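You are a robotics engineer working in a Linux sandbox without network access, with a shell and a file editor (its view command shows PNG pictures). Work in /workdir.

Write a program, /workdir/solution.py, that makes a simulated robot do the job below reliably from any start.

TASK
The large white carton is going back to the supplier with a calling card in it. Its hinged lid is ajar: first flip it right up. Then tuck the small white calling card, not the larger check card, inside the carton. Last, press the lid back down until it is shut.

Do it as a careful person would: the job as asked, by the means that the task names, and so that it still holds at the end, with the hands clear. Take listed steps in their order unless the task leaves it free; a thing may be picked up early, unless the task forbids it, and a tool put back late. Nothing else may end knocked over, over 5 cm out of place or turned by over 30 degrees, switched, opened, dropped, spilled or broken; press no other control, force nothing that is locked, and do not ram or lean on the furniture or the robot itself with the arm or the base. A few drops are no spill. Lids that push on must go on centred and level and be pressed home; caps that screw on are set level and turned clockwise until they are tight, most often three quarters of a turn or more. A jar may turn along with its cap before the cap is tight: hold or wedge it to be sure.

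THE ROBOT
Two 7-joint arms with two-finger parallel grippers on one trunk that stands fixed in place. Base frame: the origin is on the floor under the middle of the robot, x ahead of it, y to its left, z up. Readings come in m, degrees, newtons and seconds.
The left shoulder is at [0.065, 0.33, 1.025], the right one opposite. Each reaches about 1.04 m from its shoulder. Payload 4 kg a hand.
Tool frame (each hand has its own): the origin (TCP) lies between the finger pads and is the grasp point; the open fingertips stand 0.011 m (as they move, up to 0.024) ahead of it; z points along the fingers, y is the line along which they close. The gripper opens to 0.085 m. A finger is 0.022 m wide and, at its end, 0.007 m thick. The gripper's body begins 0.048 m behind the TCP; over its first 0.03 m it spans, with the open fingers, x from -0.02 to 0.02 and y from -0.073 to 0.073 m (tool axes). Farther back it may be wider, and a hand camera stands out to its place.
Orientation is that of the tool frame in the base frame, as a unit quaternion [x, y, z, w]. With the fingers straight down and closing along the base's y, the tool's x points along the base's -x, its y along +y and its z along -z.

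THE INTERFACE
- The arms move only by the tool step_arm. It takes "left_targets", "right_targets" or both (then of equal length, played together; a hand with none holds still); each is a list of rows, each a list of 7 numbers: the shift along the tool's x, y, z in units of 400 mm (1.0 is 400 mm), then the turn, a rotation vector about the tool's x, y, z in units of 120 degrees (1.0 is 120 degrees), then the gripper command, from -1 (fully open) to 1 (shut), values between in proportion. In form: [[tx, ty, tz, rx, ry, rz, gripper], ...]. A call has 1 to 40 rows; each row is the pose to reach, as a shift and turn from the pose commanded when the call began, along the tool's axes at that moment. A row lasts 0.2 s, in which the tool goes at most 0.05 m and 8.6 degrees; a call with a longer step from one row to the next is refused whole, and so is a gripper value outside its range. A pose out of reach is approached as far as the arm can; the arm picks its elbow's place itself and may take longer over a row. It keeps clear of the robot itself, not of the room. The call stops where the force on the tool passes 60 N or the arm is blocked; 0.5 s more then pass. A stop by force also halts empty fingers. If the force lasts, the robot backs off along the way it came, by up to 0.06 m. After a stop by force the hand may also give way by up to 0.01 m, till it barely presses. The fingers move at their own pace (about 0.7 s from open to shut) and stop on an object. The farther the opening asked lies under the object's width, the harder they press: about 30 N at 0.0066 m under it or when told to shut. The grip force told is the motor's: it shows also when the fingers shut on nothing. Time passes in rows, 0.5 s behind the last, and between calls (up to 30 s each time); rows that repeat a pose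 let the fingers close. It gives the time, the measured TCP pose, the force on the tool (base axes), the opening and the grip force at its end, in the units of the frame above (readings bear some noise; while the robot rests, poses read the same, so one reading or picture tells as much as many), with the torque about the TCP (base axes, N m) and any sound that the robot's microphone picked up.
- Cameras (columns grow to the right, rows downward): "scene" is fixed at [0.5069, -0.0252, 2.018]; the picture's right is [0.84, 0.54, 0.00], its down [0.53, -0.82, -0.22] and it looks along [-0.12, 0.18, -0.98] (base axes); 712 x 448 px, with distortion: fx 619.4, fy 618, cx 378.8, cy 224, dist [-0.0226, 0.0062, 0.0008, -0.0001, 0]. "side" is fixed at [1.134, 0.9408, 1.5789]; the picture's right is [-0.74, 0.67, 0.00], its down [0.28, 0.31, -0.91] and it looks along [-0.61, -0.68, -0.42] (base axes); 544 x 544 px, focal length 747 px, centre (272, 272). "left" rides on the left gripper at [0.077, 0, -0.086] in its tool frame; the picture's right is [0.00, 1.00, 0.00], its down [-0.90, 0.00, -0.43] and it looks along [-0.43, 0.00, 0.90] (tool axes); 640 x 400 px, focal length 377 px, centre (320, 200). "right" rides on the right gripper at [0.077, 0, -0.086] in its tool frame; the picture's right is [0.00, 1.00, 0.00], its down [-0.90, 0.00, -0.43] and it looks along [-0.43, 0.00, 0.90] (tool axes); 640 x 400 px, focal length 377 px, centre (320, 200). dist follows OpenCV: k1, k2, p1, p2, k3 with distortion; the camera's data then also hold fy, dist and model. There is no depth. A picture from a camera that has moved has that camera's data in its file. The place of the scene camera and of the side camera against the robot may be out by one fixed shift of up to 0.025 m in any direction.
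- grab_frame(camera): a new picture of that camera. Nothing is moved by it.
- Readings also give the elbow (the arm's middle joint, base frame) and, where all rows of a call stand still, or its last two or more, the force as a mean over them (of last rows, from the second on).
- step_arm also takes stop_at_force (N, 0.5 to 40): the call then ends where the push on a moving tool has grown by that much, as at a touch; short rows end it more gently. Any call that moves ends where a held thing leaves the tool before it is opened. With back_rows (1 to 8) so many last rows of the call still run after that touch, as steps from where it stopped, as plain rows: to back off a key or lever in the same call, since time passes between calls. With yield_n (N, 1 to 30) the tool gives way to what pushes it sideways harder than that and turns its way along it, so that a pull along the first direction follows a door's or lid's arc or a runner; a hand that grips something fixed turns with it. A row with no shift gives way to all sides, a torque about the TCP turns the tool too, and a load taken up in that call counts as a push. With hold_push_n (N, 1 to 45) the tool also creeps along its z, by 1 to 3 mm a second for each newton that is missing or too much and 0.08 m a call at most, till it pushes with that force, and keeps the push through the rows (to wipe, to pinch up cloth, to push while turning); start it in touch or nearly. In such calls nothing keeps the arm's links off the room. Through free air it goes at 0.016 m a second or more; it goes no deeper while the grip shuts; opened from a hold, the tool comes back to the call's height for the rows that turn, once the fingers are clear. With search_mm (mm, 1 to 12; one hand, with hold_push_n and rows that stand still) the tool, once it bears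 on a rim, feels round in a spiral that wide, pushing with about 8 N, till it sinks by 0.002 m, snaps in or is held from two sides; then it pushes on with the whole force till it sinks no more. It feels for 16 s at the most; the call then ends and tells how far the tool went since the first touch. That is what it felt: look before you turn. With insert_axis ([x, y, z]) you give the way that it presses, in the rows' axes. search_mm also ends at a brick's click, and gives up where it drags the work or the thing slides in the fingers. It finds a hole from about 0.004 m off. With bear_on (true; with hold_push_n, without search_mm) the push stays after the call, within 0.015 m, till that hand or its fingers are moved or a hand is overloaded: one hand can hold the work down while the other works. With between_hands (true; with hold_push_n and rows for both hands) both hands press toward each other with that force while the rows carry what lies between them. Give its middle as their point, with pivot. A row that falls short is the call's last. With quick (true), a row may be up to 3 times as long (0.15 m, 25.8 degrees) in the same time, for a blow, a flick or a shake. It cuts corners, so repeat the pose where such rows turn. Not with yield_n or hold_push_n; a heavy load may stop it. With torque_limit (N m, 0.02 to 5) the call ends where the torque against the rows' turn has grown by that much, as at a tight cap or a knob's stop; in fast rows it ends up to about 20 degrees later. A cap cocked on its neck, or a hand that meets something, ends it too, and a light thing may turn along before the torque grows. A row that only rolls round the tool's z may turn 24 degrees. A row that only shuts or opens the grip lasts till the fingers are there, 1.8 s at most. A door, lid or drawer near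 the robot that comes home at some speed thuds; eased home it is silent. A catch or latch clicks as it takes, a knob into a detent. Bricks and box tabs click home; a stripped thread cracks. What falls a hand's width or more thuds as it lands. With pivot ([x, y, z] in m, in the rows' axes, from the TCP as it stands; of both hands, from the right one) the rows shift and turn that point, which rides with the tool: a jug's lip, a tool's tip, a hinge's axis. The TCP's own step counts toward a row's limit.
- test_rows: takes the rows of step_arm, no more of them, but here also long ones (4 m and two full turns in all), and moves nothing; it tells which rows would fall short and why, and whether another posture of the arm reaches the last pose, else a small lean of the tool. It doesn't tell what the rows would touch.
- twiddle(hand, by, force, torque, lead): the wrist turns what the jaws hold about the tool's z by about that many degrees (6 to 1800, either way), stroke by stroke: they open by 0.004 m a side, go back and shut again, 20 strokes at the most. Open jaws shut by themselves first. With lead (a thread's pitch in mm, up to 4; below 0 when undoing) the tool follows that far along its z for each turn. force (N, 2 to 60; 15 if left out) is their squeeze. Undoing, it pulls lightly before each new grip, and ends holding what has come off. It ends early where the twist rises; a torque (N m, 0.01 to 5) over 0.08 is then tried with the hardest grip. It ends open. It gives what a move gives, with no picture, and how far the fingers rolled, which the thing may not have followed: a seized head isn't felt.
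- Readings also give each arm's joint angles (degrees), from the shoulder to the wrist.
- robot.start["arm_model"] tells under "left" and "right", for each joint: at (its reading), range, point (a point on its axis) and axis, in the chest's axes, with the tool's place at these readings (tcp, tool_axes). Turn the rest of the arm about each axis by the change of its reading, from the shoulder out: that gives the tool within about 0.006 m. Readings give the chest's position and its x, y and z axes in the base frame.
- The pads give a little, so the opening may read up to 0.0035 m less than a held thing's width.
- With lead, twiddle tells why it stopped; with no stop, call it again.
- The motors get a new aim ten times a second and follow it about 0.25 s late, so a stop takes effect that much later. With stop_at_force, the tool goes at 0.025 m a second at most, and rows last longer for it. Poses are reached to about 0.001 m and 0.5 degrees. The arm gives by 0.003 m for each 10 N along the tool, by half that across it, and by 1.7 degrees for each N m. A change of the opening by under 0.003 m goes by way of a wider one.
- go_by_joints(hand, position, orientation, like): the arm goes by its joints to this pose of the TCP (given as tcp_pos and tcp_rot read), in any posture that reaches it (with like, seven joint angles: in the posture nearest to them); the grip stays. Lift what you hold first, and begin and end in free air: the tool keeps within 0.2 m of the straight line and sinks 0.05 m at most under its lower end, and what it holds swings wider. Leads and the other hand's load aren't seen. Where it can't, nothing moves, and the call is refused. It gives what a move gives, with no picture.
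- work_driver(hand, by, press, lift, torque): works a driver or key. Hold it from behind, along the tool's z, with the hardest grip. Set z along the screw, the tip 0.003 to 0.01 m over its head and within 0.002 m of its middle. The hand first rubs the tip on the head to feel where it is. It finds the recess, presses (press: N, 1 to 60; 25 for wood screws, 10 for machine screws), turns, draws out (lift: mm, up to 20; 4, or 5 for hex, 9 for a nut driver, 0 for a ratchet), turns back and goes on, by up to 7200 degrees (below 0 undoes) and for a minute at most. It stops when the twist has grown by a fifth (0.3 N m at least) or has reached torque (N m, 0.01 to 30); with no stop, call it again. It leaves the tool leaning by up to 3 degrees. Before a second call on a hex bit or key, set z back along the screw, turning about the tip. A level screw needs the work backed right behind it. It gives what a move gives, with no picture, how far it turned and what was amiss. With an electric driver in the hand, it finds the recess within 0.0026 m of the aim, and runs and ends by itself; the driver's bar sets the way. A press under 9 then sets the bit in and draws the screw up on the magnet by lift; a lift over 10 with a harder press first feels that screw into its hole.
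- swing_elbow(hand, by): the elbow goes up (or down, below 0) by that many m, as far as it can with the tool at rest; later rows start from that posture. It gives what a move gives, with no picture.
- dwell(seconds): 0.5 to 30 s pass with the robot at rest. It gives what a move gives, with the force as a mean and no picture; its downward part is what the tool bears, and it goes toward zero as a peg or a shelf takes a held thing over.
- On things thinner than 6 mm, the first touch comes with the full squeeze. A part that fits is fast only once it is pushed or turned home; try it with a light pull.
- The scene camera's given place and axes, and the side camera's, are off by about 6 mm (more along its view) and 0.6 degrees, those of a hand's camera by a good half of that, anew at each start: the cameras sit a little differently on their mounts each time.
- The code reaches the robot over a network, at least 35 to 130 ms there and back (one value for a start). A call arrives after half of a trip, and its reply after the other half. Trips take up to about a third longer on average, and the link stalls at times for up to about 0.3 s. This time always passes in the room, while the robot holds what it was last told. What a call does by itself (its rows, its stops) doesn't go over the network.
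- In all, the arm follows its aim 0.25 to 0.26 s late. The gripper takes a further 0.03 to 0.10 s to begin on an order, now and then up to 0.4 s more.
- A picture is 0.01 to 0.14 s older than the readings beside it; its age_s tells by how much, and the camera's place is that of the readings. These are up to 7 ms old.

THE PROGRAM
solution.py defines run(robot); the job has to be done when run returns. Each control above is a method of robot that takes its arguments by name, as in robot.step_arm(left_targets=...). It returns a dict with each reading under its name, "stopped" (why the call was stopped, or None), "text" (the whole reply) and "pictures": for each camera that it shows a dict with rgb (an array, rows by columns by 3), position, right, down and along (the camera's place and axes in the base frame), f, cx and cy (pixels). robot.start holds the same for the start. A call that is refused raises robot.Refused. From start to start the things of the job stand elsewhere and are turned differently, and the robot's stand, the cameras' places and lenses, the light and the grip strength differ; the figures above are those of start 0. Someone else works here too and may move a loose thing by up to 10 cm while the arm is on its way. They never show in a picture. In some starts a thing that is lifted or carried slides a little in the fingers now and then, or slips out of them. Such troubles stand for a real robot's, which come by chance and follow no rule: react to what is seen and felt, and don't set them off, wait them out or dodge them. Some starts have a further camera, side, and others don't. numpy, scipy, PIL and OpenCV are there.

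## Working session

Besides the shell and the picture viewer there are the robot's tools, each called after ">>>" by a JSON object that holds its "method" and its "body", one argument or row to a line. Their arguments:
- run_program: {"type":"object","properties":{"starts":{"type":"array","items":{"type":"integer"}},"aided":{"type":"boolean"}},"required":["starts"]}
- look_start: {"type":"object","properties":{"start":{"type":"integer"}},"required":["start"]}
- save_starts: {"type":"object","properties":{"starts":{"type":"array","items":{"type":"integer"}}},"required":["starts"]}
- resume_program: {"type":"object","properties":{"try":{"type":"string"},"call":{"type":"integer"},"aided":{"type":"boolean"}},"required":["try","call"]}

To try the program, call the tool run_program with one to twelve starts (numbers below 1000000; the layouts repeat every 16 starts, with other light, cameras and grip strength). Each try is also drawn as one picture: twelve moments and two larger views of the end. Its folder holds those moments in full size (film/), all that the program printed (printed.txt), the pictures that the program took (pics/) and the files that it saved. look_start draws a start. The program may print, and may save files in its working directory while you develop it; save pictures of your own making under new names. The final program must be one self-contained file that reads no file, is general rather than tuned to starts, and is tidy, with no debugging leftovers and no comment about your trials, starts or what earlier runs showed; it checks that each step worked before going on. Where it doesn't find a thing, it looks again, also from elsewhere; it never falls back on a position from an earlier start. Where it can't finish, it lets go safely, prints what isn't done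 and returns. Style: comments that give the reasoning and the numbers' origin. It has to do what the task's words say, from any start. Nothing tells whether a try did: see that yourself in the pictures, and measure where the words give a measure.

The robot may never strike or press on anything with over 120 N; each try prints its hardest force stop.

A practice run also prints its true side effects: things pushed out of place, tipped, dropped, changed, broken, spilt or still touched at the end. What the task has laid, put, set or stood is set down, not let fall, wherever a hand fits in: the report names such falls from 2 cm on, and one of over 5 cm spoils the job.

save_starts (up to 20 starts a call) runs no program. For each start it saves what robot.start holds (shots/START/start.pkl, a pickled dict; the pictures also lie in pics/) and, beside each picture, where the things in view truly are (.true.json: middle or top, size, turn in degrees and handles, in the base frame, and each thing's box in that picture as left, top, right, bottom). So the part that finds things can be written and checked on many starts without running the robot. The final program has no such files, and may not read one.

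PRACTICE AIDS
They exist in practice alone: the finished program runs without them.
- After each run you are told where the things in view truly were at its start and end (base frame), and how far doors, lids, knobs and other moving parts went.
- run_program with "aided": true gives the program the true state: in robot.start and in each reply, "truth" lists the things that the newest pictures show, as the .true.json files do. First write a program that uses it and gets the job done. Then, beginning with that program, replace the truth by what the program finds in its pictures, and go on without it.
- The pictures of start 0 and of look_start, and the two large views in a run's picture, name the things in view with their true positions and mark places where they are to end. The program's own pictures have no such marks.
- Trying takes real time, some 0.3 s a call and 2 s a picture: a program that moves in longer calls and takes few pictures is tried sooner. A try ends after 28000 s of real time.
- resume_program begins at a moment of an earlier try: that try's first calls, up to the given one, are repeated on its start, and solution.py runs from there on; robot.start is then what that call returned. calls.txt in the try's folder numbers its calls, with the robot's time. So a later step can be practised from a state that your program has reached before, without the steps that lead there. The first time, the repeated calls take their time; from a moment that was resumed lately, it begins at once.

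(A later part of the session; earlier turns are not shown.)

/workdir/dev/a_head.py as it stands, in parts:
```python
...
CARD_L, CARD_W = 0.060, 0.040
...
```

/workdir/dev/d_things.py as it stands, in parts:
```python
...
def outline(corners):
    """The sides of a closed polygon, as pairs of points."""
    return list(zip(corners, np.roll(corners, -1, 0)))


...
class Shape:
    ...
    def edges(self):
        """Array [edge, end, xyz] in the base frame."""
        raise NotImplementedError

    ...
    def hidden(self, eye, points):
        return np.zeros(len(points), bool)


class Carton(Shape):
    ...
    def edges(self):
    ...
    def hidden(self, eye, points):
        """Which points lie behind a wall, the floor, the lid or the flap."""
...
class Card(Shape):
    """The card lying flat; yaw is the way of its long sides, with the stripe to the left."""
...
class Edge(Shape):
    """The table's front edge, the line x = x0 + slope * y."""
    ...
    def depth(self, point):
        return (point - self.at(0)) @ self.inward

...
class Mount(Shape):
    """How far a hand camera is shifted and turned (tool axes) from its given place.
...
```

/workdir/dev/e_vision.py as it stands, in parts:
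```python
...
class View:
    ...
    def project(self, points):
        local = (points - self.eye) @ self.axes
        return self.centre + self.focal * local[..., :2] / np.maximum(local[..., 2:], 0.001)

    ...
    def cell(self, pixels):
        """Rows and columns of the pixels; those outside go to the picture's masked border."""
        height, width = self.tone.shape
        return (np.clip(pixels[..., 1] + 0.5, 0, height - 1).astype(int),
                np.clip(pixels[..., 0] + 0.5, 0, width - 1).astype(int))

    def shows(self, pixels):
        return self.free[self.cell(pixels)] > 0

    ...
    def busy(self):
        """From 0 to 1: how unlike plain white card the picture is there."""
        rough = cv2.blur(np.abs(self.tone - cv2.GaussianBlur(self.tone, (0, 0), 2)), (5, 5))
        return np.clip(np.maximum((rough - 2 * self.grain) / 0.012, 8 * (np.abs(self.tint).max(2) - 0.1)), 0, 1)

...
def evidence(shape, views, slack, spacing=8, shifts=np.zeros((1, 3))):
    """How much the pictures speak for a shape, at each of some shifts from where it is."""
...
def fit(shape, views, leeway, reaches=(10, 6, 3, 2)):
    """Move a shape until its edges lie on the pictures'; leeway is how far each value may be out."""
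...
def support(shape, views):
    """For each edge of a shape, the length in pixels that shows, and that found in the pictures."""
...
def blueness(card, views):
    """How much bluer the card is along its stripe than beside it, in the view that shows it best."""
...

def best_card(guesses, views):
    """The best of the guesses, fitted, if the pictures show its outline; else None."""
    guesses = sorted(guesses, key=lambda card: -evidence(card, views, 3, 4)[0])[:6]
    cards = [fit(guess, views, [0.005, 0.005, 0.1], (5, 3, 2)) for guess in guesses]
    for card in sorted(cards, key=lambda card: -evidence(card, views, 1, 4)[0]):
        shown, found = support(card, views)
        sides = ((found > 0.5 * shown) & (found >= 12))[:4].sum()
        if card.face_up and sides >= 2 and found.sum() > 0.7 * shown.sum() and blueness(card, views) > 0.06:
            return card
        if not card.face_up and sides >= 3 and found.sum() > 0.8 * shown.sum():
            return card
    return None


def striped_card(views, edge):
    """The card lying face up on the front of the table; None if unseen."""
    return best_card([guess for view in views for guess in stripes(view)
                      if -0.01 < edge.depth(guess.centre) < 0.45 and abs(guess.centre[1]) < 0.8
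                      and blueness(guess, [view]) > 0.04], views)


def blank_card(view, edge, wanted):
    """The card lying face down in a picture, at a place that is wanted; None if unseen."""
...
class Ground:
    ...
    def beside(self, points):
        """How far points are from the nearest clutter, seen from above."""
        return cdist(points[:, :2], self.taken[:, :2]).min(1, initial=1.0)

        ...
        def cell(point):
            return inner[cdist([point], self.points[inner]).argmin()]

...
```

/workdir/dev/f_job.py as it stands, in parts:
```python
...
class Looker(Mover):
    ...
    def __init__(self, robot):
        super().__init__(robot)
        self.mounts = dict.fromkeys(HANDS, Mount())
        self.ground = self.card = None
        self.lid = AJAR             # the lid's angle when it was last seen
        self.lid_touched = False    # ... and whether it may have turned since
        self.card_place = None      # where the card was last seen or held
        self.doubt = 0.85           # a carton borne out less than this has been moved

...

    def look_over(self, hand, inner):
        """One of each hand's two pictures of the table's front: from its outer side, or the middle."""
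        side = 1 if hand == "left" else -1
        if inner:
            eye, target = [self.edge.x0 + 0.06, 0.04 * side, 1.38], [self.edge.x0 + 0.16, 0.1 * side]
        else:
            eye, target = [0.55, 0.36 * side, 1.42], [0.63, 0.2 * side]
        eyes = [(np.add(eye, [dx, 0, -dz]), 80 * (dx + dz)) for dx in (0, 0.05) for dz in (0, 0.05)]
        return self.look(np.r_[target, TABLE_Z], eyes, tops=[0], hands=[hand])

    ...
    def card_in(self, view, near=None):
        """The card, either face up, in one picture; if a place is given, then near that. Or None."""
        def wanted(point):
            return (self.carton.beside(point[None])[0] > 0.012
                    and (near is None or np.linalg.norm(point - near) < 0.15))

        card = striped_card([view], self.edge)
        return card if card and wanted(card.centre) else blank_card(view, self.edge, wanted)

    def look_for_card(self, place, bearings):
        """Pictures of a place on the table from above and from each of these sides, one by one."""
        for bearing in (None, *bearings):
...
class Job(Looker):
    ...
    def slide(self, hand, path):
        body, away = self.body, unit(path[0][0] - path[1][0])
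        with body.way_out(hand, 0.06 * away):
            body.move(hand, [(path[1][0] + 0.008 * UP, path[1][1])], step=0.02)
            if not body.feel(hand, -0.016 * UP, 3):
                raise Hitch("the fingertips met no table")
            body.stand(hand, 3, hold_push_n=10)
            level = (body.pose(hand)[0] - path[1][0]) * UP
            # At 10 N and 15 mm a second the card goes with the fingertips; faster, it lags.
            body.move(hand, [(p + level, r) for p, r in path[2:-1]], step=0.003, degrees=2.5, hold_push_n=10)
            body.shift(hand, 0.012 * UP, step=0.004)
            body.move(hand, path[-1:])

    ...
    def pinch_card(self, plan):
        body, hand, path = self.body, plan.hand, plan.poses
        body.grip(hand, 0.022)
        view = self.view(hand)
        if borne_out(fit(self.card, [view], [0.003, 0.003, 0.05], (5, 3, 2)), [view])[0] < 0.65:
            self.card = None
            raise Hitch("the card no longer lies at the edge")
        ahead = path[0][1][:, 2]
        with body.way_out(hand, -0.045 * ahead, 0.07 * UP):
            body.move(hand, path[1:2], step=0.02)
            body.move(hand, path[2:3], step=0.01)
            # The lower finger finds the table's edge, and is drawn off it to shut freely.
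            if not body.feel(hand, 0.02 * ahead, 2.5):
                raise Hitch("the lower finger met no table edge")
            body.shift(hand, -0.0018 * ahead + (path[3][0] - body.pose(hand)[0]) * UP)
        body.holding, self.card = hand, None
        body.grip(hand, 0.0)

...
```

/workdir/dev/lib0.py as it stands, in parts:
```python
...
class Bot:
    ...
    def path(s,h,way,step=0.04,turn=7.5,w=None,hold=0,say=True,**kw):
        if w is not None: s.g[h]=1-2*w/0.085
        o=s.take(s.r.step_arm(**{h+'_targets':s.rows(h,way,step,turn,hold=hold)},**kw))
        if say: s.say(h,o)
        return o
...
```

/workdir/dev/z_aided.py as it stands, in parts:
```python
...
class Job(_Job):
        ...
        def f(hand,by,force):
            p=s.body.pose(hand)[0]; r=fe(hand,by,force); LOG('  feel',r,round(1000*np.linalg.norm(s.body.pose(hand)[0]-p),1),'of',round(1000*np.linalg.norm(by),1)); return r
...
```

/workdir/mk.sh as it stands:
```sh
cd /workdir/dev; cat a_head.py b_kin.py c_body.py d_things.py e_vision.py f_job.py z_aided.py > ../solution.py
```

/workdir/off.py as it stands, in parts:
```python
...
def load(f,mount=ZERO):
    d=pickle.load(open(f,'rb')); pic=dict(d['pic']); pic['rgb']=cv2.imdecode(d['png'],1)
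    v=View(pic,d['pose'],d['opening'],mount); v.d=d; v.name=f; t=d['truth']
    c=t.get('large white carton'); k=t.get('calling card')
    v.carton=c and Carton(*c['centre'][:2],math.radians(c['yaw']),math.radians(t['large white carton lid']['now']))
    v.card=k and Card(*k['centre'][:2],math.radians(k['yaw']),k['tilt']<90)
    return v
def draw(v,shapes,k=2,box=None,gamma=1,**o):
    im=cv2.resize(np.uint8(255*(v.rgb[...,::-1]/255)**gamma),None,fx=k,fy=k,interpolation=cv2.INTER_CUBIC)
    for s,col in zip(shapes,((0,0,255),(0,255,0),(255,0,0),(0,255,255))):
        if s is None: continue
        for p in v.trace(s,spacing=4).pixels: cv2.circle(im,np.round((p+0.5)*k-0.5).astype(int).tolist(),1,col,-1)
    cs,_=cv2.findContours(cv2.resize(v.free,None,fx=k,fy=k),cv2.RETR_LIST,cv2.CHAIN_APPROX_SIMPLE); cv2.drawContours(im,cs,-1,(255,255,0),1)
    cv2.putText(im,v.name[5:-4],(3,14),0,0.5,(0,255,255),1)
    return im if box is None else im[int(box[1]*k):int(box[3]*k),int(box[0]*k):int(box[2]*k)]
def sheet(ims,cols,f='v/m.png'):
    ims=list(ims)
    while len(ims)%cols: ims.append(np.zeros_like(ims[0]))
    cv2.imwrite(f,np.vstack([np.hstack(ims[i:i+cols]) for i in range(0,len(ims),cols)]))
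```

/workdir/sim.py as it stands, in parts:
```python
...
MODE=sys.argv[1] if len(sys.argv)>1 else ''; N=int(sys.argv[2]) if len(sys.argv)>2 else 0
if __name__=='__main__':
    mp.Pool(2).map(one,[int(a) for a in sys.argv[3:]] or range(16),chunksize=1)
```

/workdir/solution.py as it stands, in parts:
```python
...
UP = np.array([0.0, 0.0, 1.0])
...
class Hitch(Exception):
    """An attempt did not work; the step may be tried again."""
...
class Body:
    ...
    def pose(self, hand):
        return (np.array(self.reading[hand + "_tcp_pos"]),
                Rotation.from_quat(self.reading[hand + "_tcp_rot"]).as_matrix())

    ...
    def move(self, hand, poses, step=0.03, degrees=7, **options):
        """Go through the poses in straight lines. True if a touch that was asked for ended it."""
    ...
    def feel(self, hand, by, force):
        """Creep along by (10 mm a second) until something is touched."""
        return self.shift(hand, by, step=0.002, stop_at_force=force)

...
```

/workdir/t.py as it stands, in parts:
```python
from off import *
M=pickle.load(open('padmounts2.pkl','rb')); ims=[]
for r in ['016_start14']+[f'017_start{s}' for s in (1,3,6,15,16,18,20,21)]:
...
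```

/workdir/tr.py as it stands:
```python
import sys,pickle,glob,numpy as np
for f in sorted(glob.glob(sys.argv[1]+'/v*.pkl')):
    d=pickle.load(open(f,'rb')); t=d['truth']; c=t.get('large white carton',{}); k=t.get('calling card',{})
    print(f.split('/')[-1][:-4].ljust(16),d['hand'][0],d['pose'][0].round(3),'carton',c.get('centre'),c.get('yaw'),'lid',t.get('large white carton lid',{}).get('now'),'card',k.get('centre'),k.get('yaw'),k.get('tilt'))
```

View /workdir/runs/022_start25/film.png

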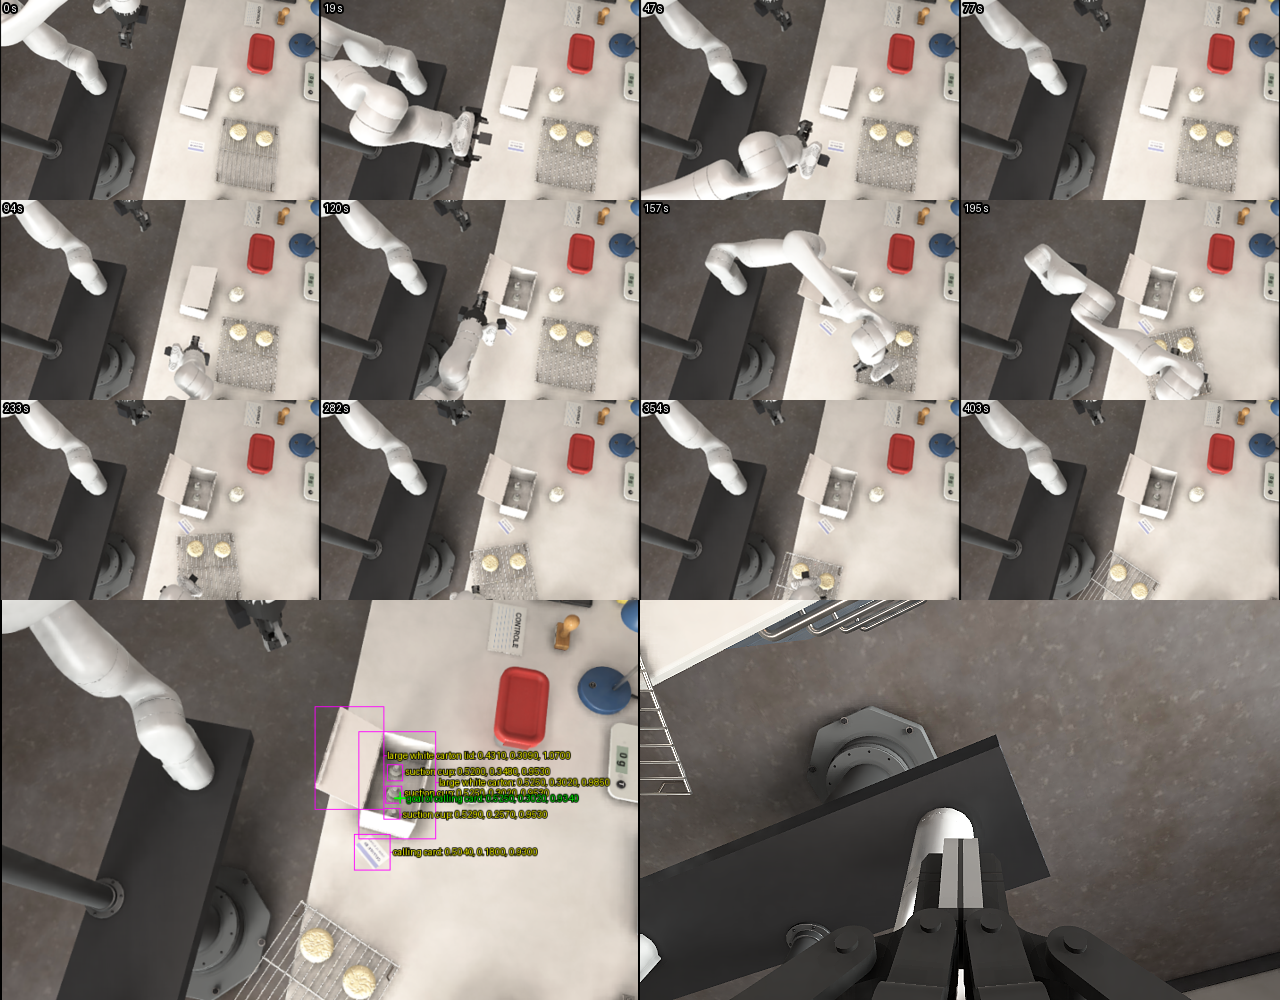

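```bash
cd /workdir; python - <<'E'
p='dev/e_vision.py'; s=open(p).read()
old=s[s.index('def best_card'):s.index('def striped_card')]
new='''def bare(card, views):
    """Whether the pictures are plain all over the card, and for the most part round it."""
    grid = np.array(list(itertools.product(np.arange(-8, 9), np.arange(-6, 7), [0]))) * 0.005
    out = (np.abs(grid[:, :2]) - [CARD_L / 2, CARD_W / 2]).max(1)
    for view in views:
        pixels = view.project(card.centre + grid @ card.axes)
        plain, seen = view.busy[view.cell(pixels)] < 0.5, view.shows(pixels)
        # Next to the carton or at the table's edge, up to half of the surroundings is not table.
        for part, share in ((out < -0.007, 0.9), (out > 0.007, 0.5)):
            if (plain & seen & part).sum() <= share * (seen & part).sum():
                return False
    return True


def best_card(guesses, views):
    """The best of the guesses, fitted, if the pictures show its outline; else None."""
    guesses = sorted(guesses, key=lambda card: -evidence(card, views, 3, 4)[0])[:6]
    cards = [fit(guess, views, [0.005, 0.005, 0.1], (5, 3, 2)) for guess in guesses]
    for card in sorted(cards, key=lambda card: -evidence(card, views, 1, 4)[0]):
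        shown, found = support(card, views)
        sides, share = ((found > 0.5 * shown) & (found >= 12))[:4].sum(), found.sum() / (shown.sum() + 1)
        if card.face_up and sides >= 2 and share > 0.7 and blueness(card, views) > 0.06:
            return card
        # With no stripe to tell it by, a mesh of the wire rack could pass for its outline.
        if not card.face_up and sides >= 3 and share > 0.8 and bare(card, views):
            return card
    return None


'''
s=s.replace(old,new); open(p,'w').write(s)
E
sh mk.sh
cat > t9.py <<'E'
from off import *
import multiprocessing as mp
PM=pickle.load(open('padmounts2.pkl','rb'))
def one(f):
    d=pickle.load(open(f,'rb'))
    if 'calling card' not in d['truth'] or 'large white carton' not in d['truth']: return
    n=int(f.split('start')[1].split('/')[0])
    if 'mount' in d:
        ds=[pickle.load(open(g,'rb')) for g in sorted(glob.glob(f.rsplit('/',1)[0]+'/v*.pkl'))[4:]]
        m=[x['mount'] for x in ds if x['hand']==d['hand'] and x['mount'].any()]; m=Mount(*(m[0] if m else d['mount'])); edge=Edge(*ds[-1]['edge'])
    else:
        m=PM[n,d['hand']]; m=m if hasattr(m,'values') else Mount(*m); edge=Edge(0.45,0)
    v=load(f,m); k=d['truth']['calling card']
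    if v.axes[2,2]>-0.45: return
    c=blank_card(v,edge,lambda p:v.carton.beside(p[None])[0]>0.012)
    flat=k['centre'][2]<0.933; px=v.project(v.card.edges().reshape(-1,3)); vis=(v.shows(px)&~v.carton.hidden(v.eye,v.card.edges().reshape(-1,3))).mean()
    err=c and np.linalg.norm(c.centre-v.card.centre)*1000
    if c and (err>6 or not flat): return 'FALSE',f,(c.values*[1000,1000,57.3]).round(),round(edge.depth(c.centre)*1000),round(err)
    if flat and not v.card.face_up and vis>0.4: return 'HIT' if c else 'MISS',f,vis,err and round(err,1)
    return 'neg',
if __name__=='__main__':
    fs=[f for r in sys.argv[1:] for f in sorted(glob.glob(r+'/v*.pkl')) if any(t in f for t in ('card','look_over')) and 'carry' not in f and 'carton' not in f and 'pinch' not in f]
    R=[r for r in mp.Pool(2).map(one,fs,chunksize=4) if r]; print(len(R))
    for r in R:
        if r[0]!='neg': print(*r)
E
export OMP_NUM_THREADS=1 OPENBLAS_NUM_THREADS=1; time timeout 570 python t9.py runs/022_start25 runs/020_start14 runs/021* runs/019*
```

```text
167
HIT runs/020_start14/v016_look_for_card.pkl 1.0 0.9
HIT runs/020_start14/v017_see_card.pkl 0.75 1.5
HIT runs/020_start14/v018_see_card.pkl 0.75 3.0
HIT runs/020_start14/v019_see_card.pkl 1.0 2.9
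HIT runs/020_start14/v020_see_card.pkl 1.0 0.9
FALSE runs/021_start19/v003_look_over.pkl [ 617. -529.   89.] 167 423
HIT runs/021_start19/v019_look_for_card.pkl 1.0 1.4
HIT runs/021_start19/v020_see_card.pkl 1.0 2.4
HIT runs/021_start19/v021_see_card.pkl 0.75 2.2
HIT runs/021_start19/v022_see_card.pkl 1.0 2.5
HIT runs/021_start19/v023_see_card.pkl 1.0 2.2
FALSE runs/021_start30/v004_look_over.pkl [ 574. -326.   88.] 173 198
FALSE runs/019_start11/v001_look_over.pkl [481. 310.  91.] 30 428
real	0m53.906s
user	1m42.656s
sys	0m2.800s
```

```bash
cd /workdir; cat > t10.py <<'E'
from off import *
ims=[]
for f,c in [('runs/021_start19/v003_look_over.pkl',[617,-529,89]),('runs/021_start30/v004_look_over.pkl',[574,-326,88]),('runs/019_start11/v001_look_over.pkl',[481,310,91]),('runs/021_start19/v019_look_for_card.pkl',[535,35,179])]:
    d=pickle.load(open(f,'rb')); ds=[pickle.load(open(g,'rb')) for g in sorted(glob.glob(f.rsplit('/',1)[0]+'/v*.pkl'))[4:]]
    v=load(f,Mount(*[x['mount'] for x in ds if x['hand']==d['hand']][0])); card=Card(*np.divide(c,[1000,1000,57.3]),False)
    print(support(card,[v]))
    ims.append(draw(v,[card],k=1.25))
sheet(ims,2)
E
python t10.py
```

```text
(array([64., 32., 64., 36.]), array([64.,  0., 64., 32.]))
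(array([40., 28., 40., 28.]), array([40.,  4., 40., 28.]))
(array([44., 24., 44., 28.]), array([32.,  8., 44., 28.]))
(array([76., 52., 76., 52.]), array([76., 52., 76., 52.]))
```

View /workdir/v/m.png

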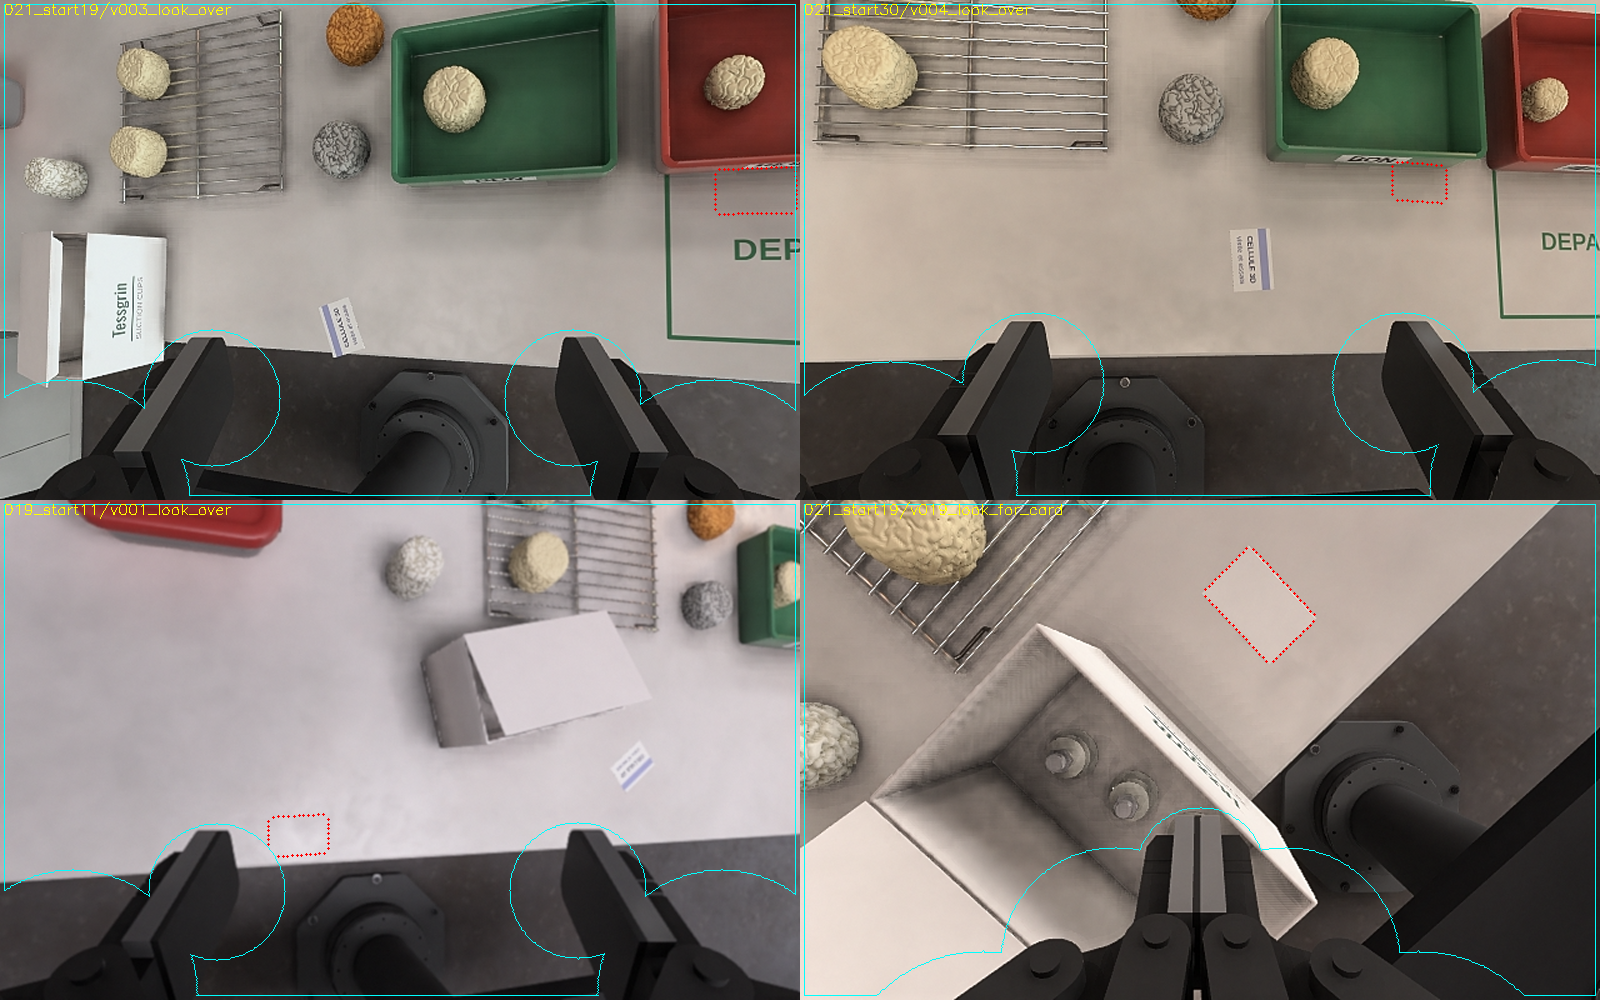

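```bash
cd /workdir; python - <<'E'
p='dev/e_vision.py'; s=open(p).read()
s=s.replace("sides >= 3 and share > 0.8 and bare(card, views)","sides >= 3 and share > 0.88 and bare(card, views)")
open(p,'w').write(s)
p='dev/f_job.py'; s=open(p).read()
s=s.replace('''        card = striped_card([view], self.edge)
        return card if card and wanted(card.centre) else blank_card(view, self.edge, wanted)
''','''        card = striped_card([view], self.edge)
        if card and wanted(card.centre):
            return card
        return blank_card(view, self.edge, wanted) if self.card_lifted else None
''')
s=s.replace('''        self.doubt = 0.85 ''','''        self.card_lifted = False    # only a card that was once lifted can lie face down
        self.doubt = 0.85 ''')
s=s.replace("body.holding, self.card = hand, None","body.holding, self.card, self.card_lifted = hand, None, True")
s=s.replace('''            body.move(hand, [(path[1][0] + 0.008 * UP, path[1][1])], step=0.02)
            if not body.feel(hand, -0.016 * UP, 3):
                raise Hitch("the fingertips met no table")
''','''            over = (path[1][0] + 0.008 * UP, path[1][1])
            touched = (body.move(hand, [over], step=0.005, stop_at_force=4)
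                       or body.feel(hand, -0.016 * UP, 3))
            if not touched or body.pose(hand)[0][2] > path[1][0][2] + 0.005:
                raise Hitch("the fingertips did not come down at the table's level")
''')
open(p,'w').write(s)
E
sh mk.sh; export OMP_NUM_THREADS=1 OPENBLAS_NUM_THREADS=1;  python t9.py runs/020_start14 runs/021_start19 runs/014_start13 runs/014_start14 2>&1 | tail -30
cat >> solution.py <<'E'
PRE={(0.525,0.302):(0.505,0.179,283)}
DROP={(0.507,0.349):0.005,(0.601,0.163):0.02,(0.542,0.338):0.035,(0.507,0.174):0.05,(0.599,0.108):0.01,(0.497,0.07):0.025,(0.534,0.232):0.04,(0.516,0.135):0.015,(0.537,-0.083):0.03,(0.557,0.17):0.06,(0.638,0.091):0.02,(0.466,0.029):0.03,(0.514,-0.078):0.04,(0.477,0.36):0.015,(0.575,0.136):0.03}
E
```

```text
48
HIT runs/020_start14/v016_look_for_card.pkl 1.0 0.9
HIT runs/020_start14/v017_see_card.pkl 0.75 1.5
HIT runs/020_start14/v018_see_card.pkl 0.75 3.0
HIT runs/020_start14/v019_see_card.pkl 1.0 2.9
HIT runs/020_start14/v020_see_card.pkl 1.0 0.9
HIT runs/021_start19/v019_look_for_card.pkl 1.0 1.4
HIT runs/021_start19/v020_see_card.pkl 1.0 2.4
HIT runs/021_start19/v021_see_card.pkl 0.75 2.2
HIT runs/021_start19/v022_see_card.pkl 1.0 2.5
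HIT runs/021_start19/v023_see_card.pkl 1.0 2.2
HIT runs/014_start13/v018_card.pkl 1.0 1.1
HIT runs/014_start13/v019_card.pkl 0.75 1.8
HIT runs/014_start13/v020_card.pkl 0.75 1.0
HIT runs/014_start13/v021_card.pkl 0.75 0.5
HIT runs/014_start13/v022_card.pkl 0.75 1.2
HIT runs/014_start14/v022_card.pkl 0.75 1.2
MISS runs/014_start14/v023_card.pkl 0.75 None
MISS runs/014_start14/v024_card.pkl 0.75 None
MISS runs/014_start14/v025_card.pkl 0.75 None
```

>>> {"method": "run_program", "body": {
  "starts": [25,48,33,50,35,36,37,54],
  "aided": true
}}

```text
start 25: the program ran to its end; ended at 305 s after 142 calls; force stops 0; side effects: none; picture: runs/023_start25/film.png
truly, at the start (base frame, m): large white carton lid middle [0.524, 0.302, 1.059], turned to 19.1 degrees (shut 0.0, open 150.0); calling card middle [0.557, 0.109, 0.93], turned -179.0 degrees; large white carton middle [0.525, 0.302, 0.985], turned 86.0 degrees; top right drawer middle [0.579, -0.345, 0.798], slid to 0.0 (shut 0.0, open 0.38); pass tray middle [0.716, -0.26, 0.955], turned -90.0 degrees; suction cup middle [0.53, 0.257, 0.953], turned 42.0 degrees; reject tray middle [0.716, -0.5, 0.955], turned -90.0 degrees; ash grey dummy cheese middle [0.686, -0.085, 0.947], turned -90.0 degrees
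truly, at the end (base frame, m): large white carton lid middle [0.527, 0.302, 1.042], turned to -0.0 degrees (shut 0.0, open 150.0); calling card middle [0.526, 0.291, 0.961], turned 85.0 degrees; large white carton middle [0.525, 0.302, 0.985], turned 86.0 degrees
truly, parts that move: large white carton lid turns from 0 (shut) to 150 (open) degrees: 19.1 at the start, -0 to 147.8 on the way, -0 at the end; top right drawer slides from 0 (shut) to 380 (open) mm: 0 at the start, 0 to 0 on the way, 0 at the end; bench scale tare button slides from 0 (shut) to 2 (open) mm: -0 at the start, -0 to -0 on the way, -0 at the end
While trying to tuck the card in: the card has been moved.
Done: the card is in the carton and its lid is shut.

start 48: the program ran to its end; ended at 959 s after 429 calls; force stops 0; side effects: none; picture: runs/023_start48/film.png
truly, at the start (base frame, m): large white carton lid middle [0.508, 0.348, 1.059], turned to 19.1 degrees (shut 0.0, open 150.0); calling card middle [0.5, -0.021, 0.93], turned 156.0 degrees; large white carton middle [0.507, 0.349, 0.985], turned -136.0 degrees; suction cup middle [0.48, 0.312, 0.953], turned 180.0 degrees; suction cup middle [0.507, 0.349, 0.953], turned 180.0 degrees; pass tray middle [0.694, -0.26, 0.955], turned -90.0 degrees; top right drawer middle [0.579, -0.345, 0.798], slid to 0.0 (shut 0.0, open 0.38); suction cup middle [0.534, 0.386, 0.953], turned 180.0 degrees; round dummy cheese middle [0.704, -0.215, 0.954], turned -90.0 degrees; reject tray middle [0.694, -0.5, 0.955], turned -90.0 degrees; ash grey dummy cheese middle [0.664, -0.085, 0.947], turned -90.0 degrees
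truly, at the end (base frame, m): large white carton lid middle [0.572, 0.281, 1.069], turned to 148.4 degrees (shut 0.0, open 150.0); calling card middle [0.457, 0.339, 0.935], turned -136.0 degrees; large white carton top [0.507, 0.349, 0.934], turned -136.0 degrees; large white carton middle [0.507, 0.349, 0.985], turned -136.0 degrees; suction cup middle [0.507, 0.349, 0.953], turned 180.0 degrees; suction cup middle [0.534, 0.386, 0.953], turned 180.0 degrees
truly, parts that move: large white carton lid turns from 0 (shut) to 150 (open) degrees: 19.1 at the start, 19.1 to 148.4 on the way, 148.4 at the end; top right drawer slides from 0 (shut) to 380 (open) mm: 0 at the start, 0 to 0 on the way, 0 at the end; second right drawer slides from 0 (shut) to 380 (open) mm: 0 at the start, 0 to 0 on the way, 0 at the end; bench scale tare button slides from 0 (shut) to 2 (open) mm: -0 at the start, -0 to -0 on the way, -0 at the end; inspection lamp key slides from 0 (shut) to 2 (open) mm: -0 at the start, -0 to -0 on the way, -0 at the end; top left drawer slides from 0 (shut) to 380 (open) mm: 0 at the start, 0 to 0 on the way, 0 at the end; gauge power key slides from 0 (shut) to 2 (open) mm: -0 at the start, -0 to -0 on the way, -0 at the end; cell lamp switch turns from 0 (shut) to 90 (open) degrees: 90 at the start, 90 to 90 on the way, 90 at the end
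While trying to tuck the card in: TEST DROP.
While trying to tuck the card in: the card is not to be seen.
While trying to tuck the card in: the card is not where it was.
While trying to tuck the card in: the card is not where it was.
While trying to tuck the card in: the card is not where it was.
While trying to tuck the card in: the card has been moved.
While trying to tuck the card in: no arm can reach the card.
While trying to tuck the card in: no arm can reach the card.
While trying to tuck the card in: no arm can reach the card.
While trying to tuck the card in: no arm can reach the card.
Not done: tuck the card in; press the lid shut.

start 33: the program ran to its end; ended at 309 s after 153 calls; force stops 0; side effects: none; picture: runs/023_start33/film.png
truly, at the start (base frame, m): large white carton lid middle [0.601, 0.162, 1.059], turned to 19.1 degrees (shut 0.0, open 150.0); calling card middle [0.688, -0.189, 0.93], turned 160.0 degrees; large white carton middle [0.601, 0.163, 0.985], turned -153.0 degrees; suction cup middle [0.601, 0.163, 0.953], turned 163.0 degrees; suction cup middle [0.637, 0.191, 0.953], turned 163.0 degrees
truly, at the end (base frame, m): large white carton lid middle [0.601, 0.165, 1.042], turned to -0.0 degrees (shut 0.0, open 150.0); calling card middle [0.617, 0.156, 0.96], turned -164.0 degrees
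truly, parts that move: large white carton lid turns from 0 (shut) to 150 (open) degrees: 19.1 at the start, -0 to 147.6 on the way, -0 at the end; top right drawer slides from 0 (shut) to 380 (open) mm: 0 at the start, 0 to 0 on the way, 0 at the end
While trying to tuck the card in: TEST DROP.
Done: the card is in the carton and its lid is shut.

start 50: the program ran to its end; ended at 881 s after 307 calls; force stops 0; side effects: none; picture: runs/023_start50/film.png
truly, at the start (base frame, m): large white carton lid middle [0.543, 0.338, 1.059], turned to 19.1 degrees (shut 0.0, open 150.0); calling card middle [0.471, -0.056, 0.93], turned 75.0 degrees; large white carton middle [0.542, 0.338, 0.985], turned -87.0 degrees; pass tray middle [0.744, -0.31, 0.955], turned -90.0 degrees; top right drawer middle [0.629, -0.395, 0.798], slid to 0.0 (shut 0.0, open 0.38); round dummy cheese middle [0.754, -0.265, 0.954], turned -90.0 degrees; ash grey dummy cheese middle [0.714, -0.135, 0.947], turned -90.0 degrees
truly, at the end (base frame, m): large white carton lid middle [0.54, 0.339, 1.042], turned to -0.0 degrees (shut 0.0, open 150.0); calling card middle [0.54, 0.349, 0.962], turned -88.0 degrees; large white carton middle [0.542, 0.339, 0.985], turned -88.0 degrees
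truly, parts that move: large white carton lid turns from 0 (shut) to 150 (open) degrees: 19.1 at the start, -0 to 147.2 on the way, -0 at the end; top right drawer slides from 0 (shut) to 380 (open) mm: 0 at the start, 0 to 0 on the way, 0 at the end; bench scale tare button slides from 0 (shut) to 2 (open) mm: -0 at the start, -0 to -0 on the way, -0 at the end; second right drawer slides from 0 (shut) to 380 (open) mm: 0 at the start, 0 to 0 on the way, 0 at the end
While trying to tuck the card in: the card has slipped from the fingers.
While trying to press the lid shut: the carton is not where it was.
While trying to press the lid shut: the carton is not to be seen.
While trying to press the lid shut: the carton is not to be seen.
While trying to press the lid shut: the carton is not to be seen.
While trying to press the lid shut: the carton is not to be seen.
While trying to press the lid shut: the carton is not to be seen.
Not done: press the lid shut.

start 35: the program ran to its end; ended at 387 s after 196 calls; force stops 0; side effects: none; picture: runs/023_start35/film.png
truly, at the start (base frame, m): large white carton lid middle [0.507, 0.175, 1.059], turned to 19.1 degrees (shut 0.0, open 150.0); calling card middle [0.48, -0.129, 0.93], turned 19.0 degrees; large white carton top [0.507, 0.174, 0.934], turned -1.0 degrees; large white carton middle [0.507, 0.174, 0.985], turned -1.0 degrees; suction cup middle [0.462, 0.167, 0.953], turned -45.0 degrees; suction cup middle [0.507, 0.174, 0.953], turned -45.0 degrees; suction cup middle [0.552, 0.181, 0.953], turned -45.0 degrees; ash grey dummy cheese middle [0.68, -0.135, 0.947], turned -90.0 degrees
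truly, at the end (base frame, m): large white carton lid middle [0.51, 0.172, 1.042], turned to -0.0 degrees (shut 0.0, open 150.0); calling card middle [0.521, 0.173, 0.961], turned 0.0 degrees; large white carton middle [0.51, 0.174, 0.985], turned -1.0 degrees
truly, parts that move: large white carton lid turns from 0 (shut) to 150 (open) degrees: 19.1 at the start, -0 to 147.5 on the way, -0 at the end; top right drawer slides from 0 (shut) to 380 (open) mm: 0 at the start, 0 to 0 on the way, 0 at the end; second right drawer slides from 0 (shut) to 380 (open) mm: 0 at the start, 0 to 0 on the way, 0 at the end
While trying to tuck the card in: the card has slipped from the fingers.
While trying to tuck the card in: TEST DROP.
Done: the card is in the carton and its lid is shut.

start 36: the program ran to its end; ended at 334 s after 162 calls; force stops 0; side effects: none; picture: runs/023_start36/film.png
truly, at the start (base frame, m): large white carton lid middle [0.6, 0.107, 1.059], turned to 19.1 degrees (shut 0.0, open 150.0); calling card middle [0.506, -0.137, 0.93], turned -62.0 degrees; large white carton middle [0.599, 0.108, 0.985], turned -120.0 degrees; suction cup middle [0.615, 0.151, 0.953], turned -164.0 degrees
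truly, at the end (base frame, m): large white carton lid middle [0.6, 0.108, 1.042], turned to -0.0 degrees (shut 0.0, open 150.0); calling card middle [0.61, 0.091, 0.96], turned 74.0 degrees
truly, parts that move: large white carton lid turns from 0 (shut) to 150 (open) degrees: 19.1 at the start, -0 to 146.6 on the way, -0 at the end; top right drawer slides from 0 (shut) to 380 (open) mm: 0 at the start, 0 to 0 on the way, 0 at the end
While trying to tuck the card in: TEST DROP.
Done: the card is in the carton and its lid is shut.

start 37: the program ran to its end; ended at 318 s after 162 calls; force stops 0; side effects: none; picture: runs/023_start37/film.png
truly, at the start (base frame, m): large white carton lid middle [0.498, 0.07, 1.059], turned to 19.1 degrees (shut 0.0, open 150.0); calling card middle [0.561, -0.306, 0.93], turned 63.0 degrees; large white carton middle [0.497, 0.07, 0.985], turned -84.0 degrees; suction cup middle [0.484, 0.114, 0.953], turned -128.0 degrees; suction cup middle [0.497, 0.07, 0.953], turned -128.0 degrees; suction cup middle [0.51, 0.026, 0.953], turned -128.0 degrees; tall white dummy cheese middle [0.651, 0.24, 0.959], turned -90.0 degrees; ash grey dummy cheese middle [0.661, -0.185, 0.947], turned -90.0 degrees; round dummy cheese middle [0.676, 0.09, 0.963], turned -90.0 degrees
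truly, at the end (base frame, m): large white carton lid middle [0.495, 0.071, 1.042], turned to -0.0 degrees (shut 0.0, open 150.0); calling card middle [0.498, 0.062, 0.962], turned -83.0 degrees
truly, parts that move: large white carton lid turns from 0 (shut) to 150 (open) degrees: 19.1 at the start, -0 to 147.5 on the way, -0 at the end; top right drawer slides from 0 (shut) to 380 (open) mm: 0 at the start, 0 to 0 on the way, 0 at the end; second right drawer slides from 0 (shut) to 380 (open) mm: 0 at the start, 0 to 0 on the way, 0 at the end
While trying to tuck the card in: TEST DROP.
Done: the card is in the carton and its lid is shut.

start 54: the program ran to its end; ended at 350 s after 168 calls; force stops 0; side effects: none; picture: runs/023_start54/film.png
truly, at the start (base frame, m): large white carton lid middle [0.534, 0.233, 1.059], turned to 19.1 degrees (shut 0.0, open 150.0); calling card middle [0.587, -0.291, 0.93], turned 167.0 degrees; large white carton middle [0.534, 0.232, 0.985], turned -30.0 degrees; suction cup middle [0.534, 0.232, 0.953], turned -74.0 degrees; suction cup middle [0.577, 0.216, 0.953], turned -74.0 degrees
truly, at the end (base frame, m): large white carton lid middle [0.537, 0.229, 1.042], turned to -0.0 degrees (shut 0.0, open 150.0); calling card middle [0.545, 0.224, 0.962], turned 150.0 degrees; large white carton top [0.538, 0.231, 0.934], turned -31.0 degrees; suction cup middle [0.495, 0.247, 0.953], turned -75.0 degrees; large white carton middle [0.538, 0.231, 0.985], turned -31.0 degrees; suction cup middle [0.538, 0.231, 0.953], turned -75.0 degrees
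truly, parts that move: large white carton lid turns from 0 (shut) to 150 (open) degrees: 19.1 at the start, -0 to 145.9 on the way, -0 at the end; top right drawer slides from 0 (shut) to 380 (open) mm: 0 at the start, 0 to 0 on the way, 0 at the end; top left drawer slides from 0 (shut) to 380 (open) mm: 0 at the start, 0 to 0 on the way, 0 at the end
While trying to tuck the card in: TEST DROP.
Done: the card is in the carton and its lid is shut.
```

```bash
cd /workdir; for s in 48 50; do echo "=== $s"; sed -n '/TEST DROP\|has slipped/,$p' runs/023_start$s/log.txt | grep -v "begin a place\|POSTURE" | cut -c1-150 | head -42; done; for s in 33 35 36 37 54; do echo "== $s"; grep -A4 "HITCH" runs/023_start$s/log.txt | grep -v "begin " | cut -c1-130; done; python tr.py runs/023_start48 | sed -n 15,18p
```

```text
=== 48
[170 v16] HITCH TEST DROP
[174 v17] card <genexpr> None
[180 v18] card <genexpr> None
[197 v19] card <genexpr> None
[205 v20] card <genexpr> None
[213 v21] carton ('err', array([-0.8,  1.3, -0.1,  1.6]), 'lid', 150.0) [  0.97 808.  ]
[213 v21] inside [np.int64(19), np.int64(13), np.int64(9)]
[216 v22] card <genexpr> None
[222 v23] card <genexpr> None
[231 v24] card <genexpr> None
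[238 v25] card <genexpr> None
[242 v26] card <genexpr> None
[246 v27] card <genexpr> None
[250 v28] card <genexpr> None
[253 v29] card <genexpr> None
[264 v30] card <genexpr> None
[273 v31] card <genexpr> None
[277 v32] card <genexpr> None
[284 v33] card <genexpr> None
[291 v34] card <genexpr> None
[298 v35] card <genexpr> None
[301 v36] card <genexpr> None
[307 v37] card <genexpr> None
[314 v38] card <genexpr> None
[320 v39] card <genexpr> None
[331 v40] card <genexpr> None
[338 v41] card <genexpr> None
[342 v42] card <genexpr> None
[346 v43] card <genexpr> None
[346 v43] HITCH the card is not to be seen
[350 v44] card <genexpr> None
[353 v45] card <genexpr> None
[363 v46] card <genexpr> None
[368 v47] card <genexpr> None
[376 v48] carton ('err', array([-0.8,  1.2, -0.1,  1.6]), 'lid', 150.0) [  0.98 804.  ]
[376 v48] inside [np.int64(22), np.int64(12), np.int64(5)]
[379 v49] card <genexpr> None
[385 v50] card <genexpr> False [ 689.6 -137.8    0.2] depth 288.9 ('err', array([ 232.6, -476.8,  -43.8]))
[404 v50] begin the card right merit 7.8 cost 8.0 [ -8.  63. -94.  52.  76.  99.  43.] [ 0.6  -0.12  0.93  0.49 -0.12  0.93  0.   -0.    0.06 -0.2   0
[406 v52] HITCH the card is not where it was
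[410 v53] card <genexpr> None
[419 v54] card <genexpr> None
=== 50
REFUSED/SLIP the card has slipped from the fingers 0
[192 v19] HITCH the card has slipped from the fingers
[196 v20] card <genexpr> False [579.9 172.3  12.4] depth 128.4 ('err', array([-0.1, -0.7,  0.4]))
[206 v20] begin the card left merit 18.6 cost 0.0 [  0.  38. -33.  63.  20.  84. 120.] [ 0.49  0.09  0.93  0.18 -0.04 -0.   -0.    0.    3.67] 14s
[206 v21] card see_card False [578.4 173.3  12.5] depth 126.9 ('err', array([-1.6,  0.3,  0.4]))
  feel True 7.8 of 16.0
[224 v22] card see_card False [492.1  86.9   9.9] depth 40.6 ('err', array([-1.9, -0.1, -0.1]))
[226 v22] begin the card left merit 21.5 cost 0.0 [  7.  32. -38.  75.  20.  79. 136.] [ 0.46  0.08  0.93  0.18  0.   -0.   -0.    0.    3.14] 3s
[226 v23] card see_card False [492.4  87.   10. ] depth 40.8 ('err', array([-1.6,  0. , -0. ]))
  feel True 7.4 of 16.0
[238 v24] card see_card False [459.2  80.8  10.1] depth 7.6 ('err', array([-0.8, -0.2,  0.1]))
[252 v24] begin the card's overhanging end left merit -0.4 cost 9.9 [ 80.  47. -10. 131. -97. -98. -88.] [ 0.08  0.18  1.    0.14  0.   -1.57  0.02] 1
  feel True 7.4 of 20.0
[266 v27] carton ('err', array([ 1.3,  2.1, -0.6,  1.7]), 'lid', 148.7) [  0.99 916.  ]
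[269 v28] carton ('err', array([-1.6, -0.6, -0.1,  3. ]), 'lid', 150.0) [   0.98 1240.  ]
  feel True 38.8 of 52.8
[292 v29] carton ('err', array([ 1.1, -0.7,  0. ,  1.7]), 'lid', 148.9) [  1. 964.]
[292 v29] inside [np.int64(294), np.int64(201), np.int64(135)]
[292 v29] == tuck the card in True real 424s
[304 v29] begin the lid right merit 14.0 cost 5.0 [  1.  50. -58.  64.   2.  34. 136.] [ 1.   -0.31  0.52  1.    0.  ] 12s
[304 v30] carton ('err', array([-2.5, -1.7,  0.5,  0.7]), 'lid', 147.9) [  1. 576.]
[305 v31] carton ('err', array([-2. , -0.6,  0.4,  0.8]), 'lid', 148.0) [  1. 636.]
[316 v32] carton ('err', array([-2. ,  0.5,  0.1,  0.9]), 'lid', 21.6) [   0.99 1436.  ]
[325 v32] begin the lid's top left merit 17.3 cost 3.8 [-1.  7.  0. 77.  0. 81. -1.] [ 0.01 -0.26  0.    1.57] 11s
[327 v33] carton ('err', array([ 1.3, -0. , -0.1, -1. ]), 'lid', 19.7) [   0.99 1020.  ]
  feel True 5.2 of 16.0
[340 v34] carton None None
[340 v34] HITCH the carton is not where it was
[419 v44] HITCH the carton is not to be seen
[533 v54] HITCH the carton is not to be seen
[641 v64] HITCH the carton is not to be seen
[757 v74] HITCH the carton is not to be seen
[878 v84] HITCH the carton is not to be seen
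[878 v84] == press the lid shut False real 1591s
[881 v84] == draw the left hand clear True real 1595s
[881 v84] == draw the right hand clear True real 1595s
== 33
[157 v15] HITCH TEST DROP
[159 v16] card <genexpr> None
[163 v17] card <genexpr> None
== 35
[149 v14] HITCH the card has slipped from the fingers
[158 v15] card <genexpr> True [538.9 -79.2   7.6] depth 87.5 ('err', array([ 0.9, -0.2, -0.4]))
[170 v16] card see_card True [537.3 -79.3   7.7] depth 85.9 ('err', array([-0.7, -0.3, -0.3]))
--
[234 v22] HITCH TEST DROP
[240 v23] card <genexpr> True [493.8  82.7  -0.4] depth 42.4 ('err', array([ 0.8,  0.7, -0.4]))
[255 v24] card see_card True [492.5  81.3 359.7] depth 41.0 ('err', array([-0.5, -0.7, -0.3]))
== 36
[163 v15] HITCH TEST DROP
[167 v16] card <genexpr> True [586.1 -21.8 124. ] depth 135.3 ('err', array([ 0.1,  0.2, -0. ]))
POSTURE [-29.   1. -22.  89. -27.  46.  51.] [-15.7   1.   -8.3  89.6 -28.1  45.7  51.8]
== 37
[156 v15] HITCH TEST DROP
[163 v16] card <genexpr> True [512.2 -41.7 282.4] depth 61.1 ('err', array([-0.8,  0.3,  0.4]))
[175 v17] card see_card True [514.4 -40.9 282.1] depth 63.4 ('err', array([1.4, 1.1, 0.1]))
== 54
[180 v17] HITCH TEST DROP
[184 v18] card <genexpr> True [516.8 146.7 155.3] depth 65.6 ('err', array([ 0.8, -1.3,  0.3]))
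[197 v19] card see_card True [514.5 147.6 155. ] depth 63.3 ('err', array([-1.5, -0.4,  0. ]))
v015_carry_card  l [ 0.438 -0.12   1.003] carton [0.507, 0.349, 0.985] -136.0 lid 148.3 card [0.471, -0.121, 1.003] 180.0 0
v016_carry_card  l [0.459 0.022 1.164] carton [0.507, 0.349, 0.985] -136.0 lid 148.3 card [0.474, 0.025, 1.134] -163.0 63
v017_look_for_card l [0.47  0.241 1.124] carton [0.507, 0.349, 0.985] -136.0 lid 148.4 card [0.457, 0.339, 0.935] -136.0 179
v018_look_for_card l [0.456 0.415 1.142] carton [0.507, 0.349, 0.985] -136.0 lid 148.4 card [0.457, 0.339, 0.935] -136.0 179
```

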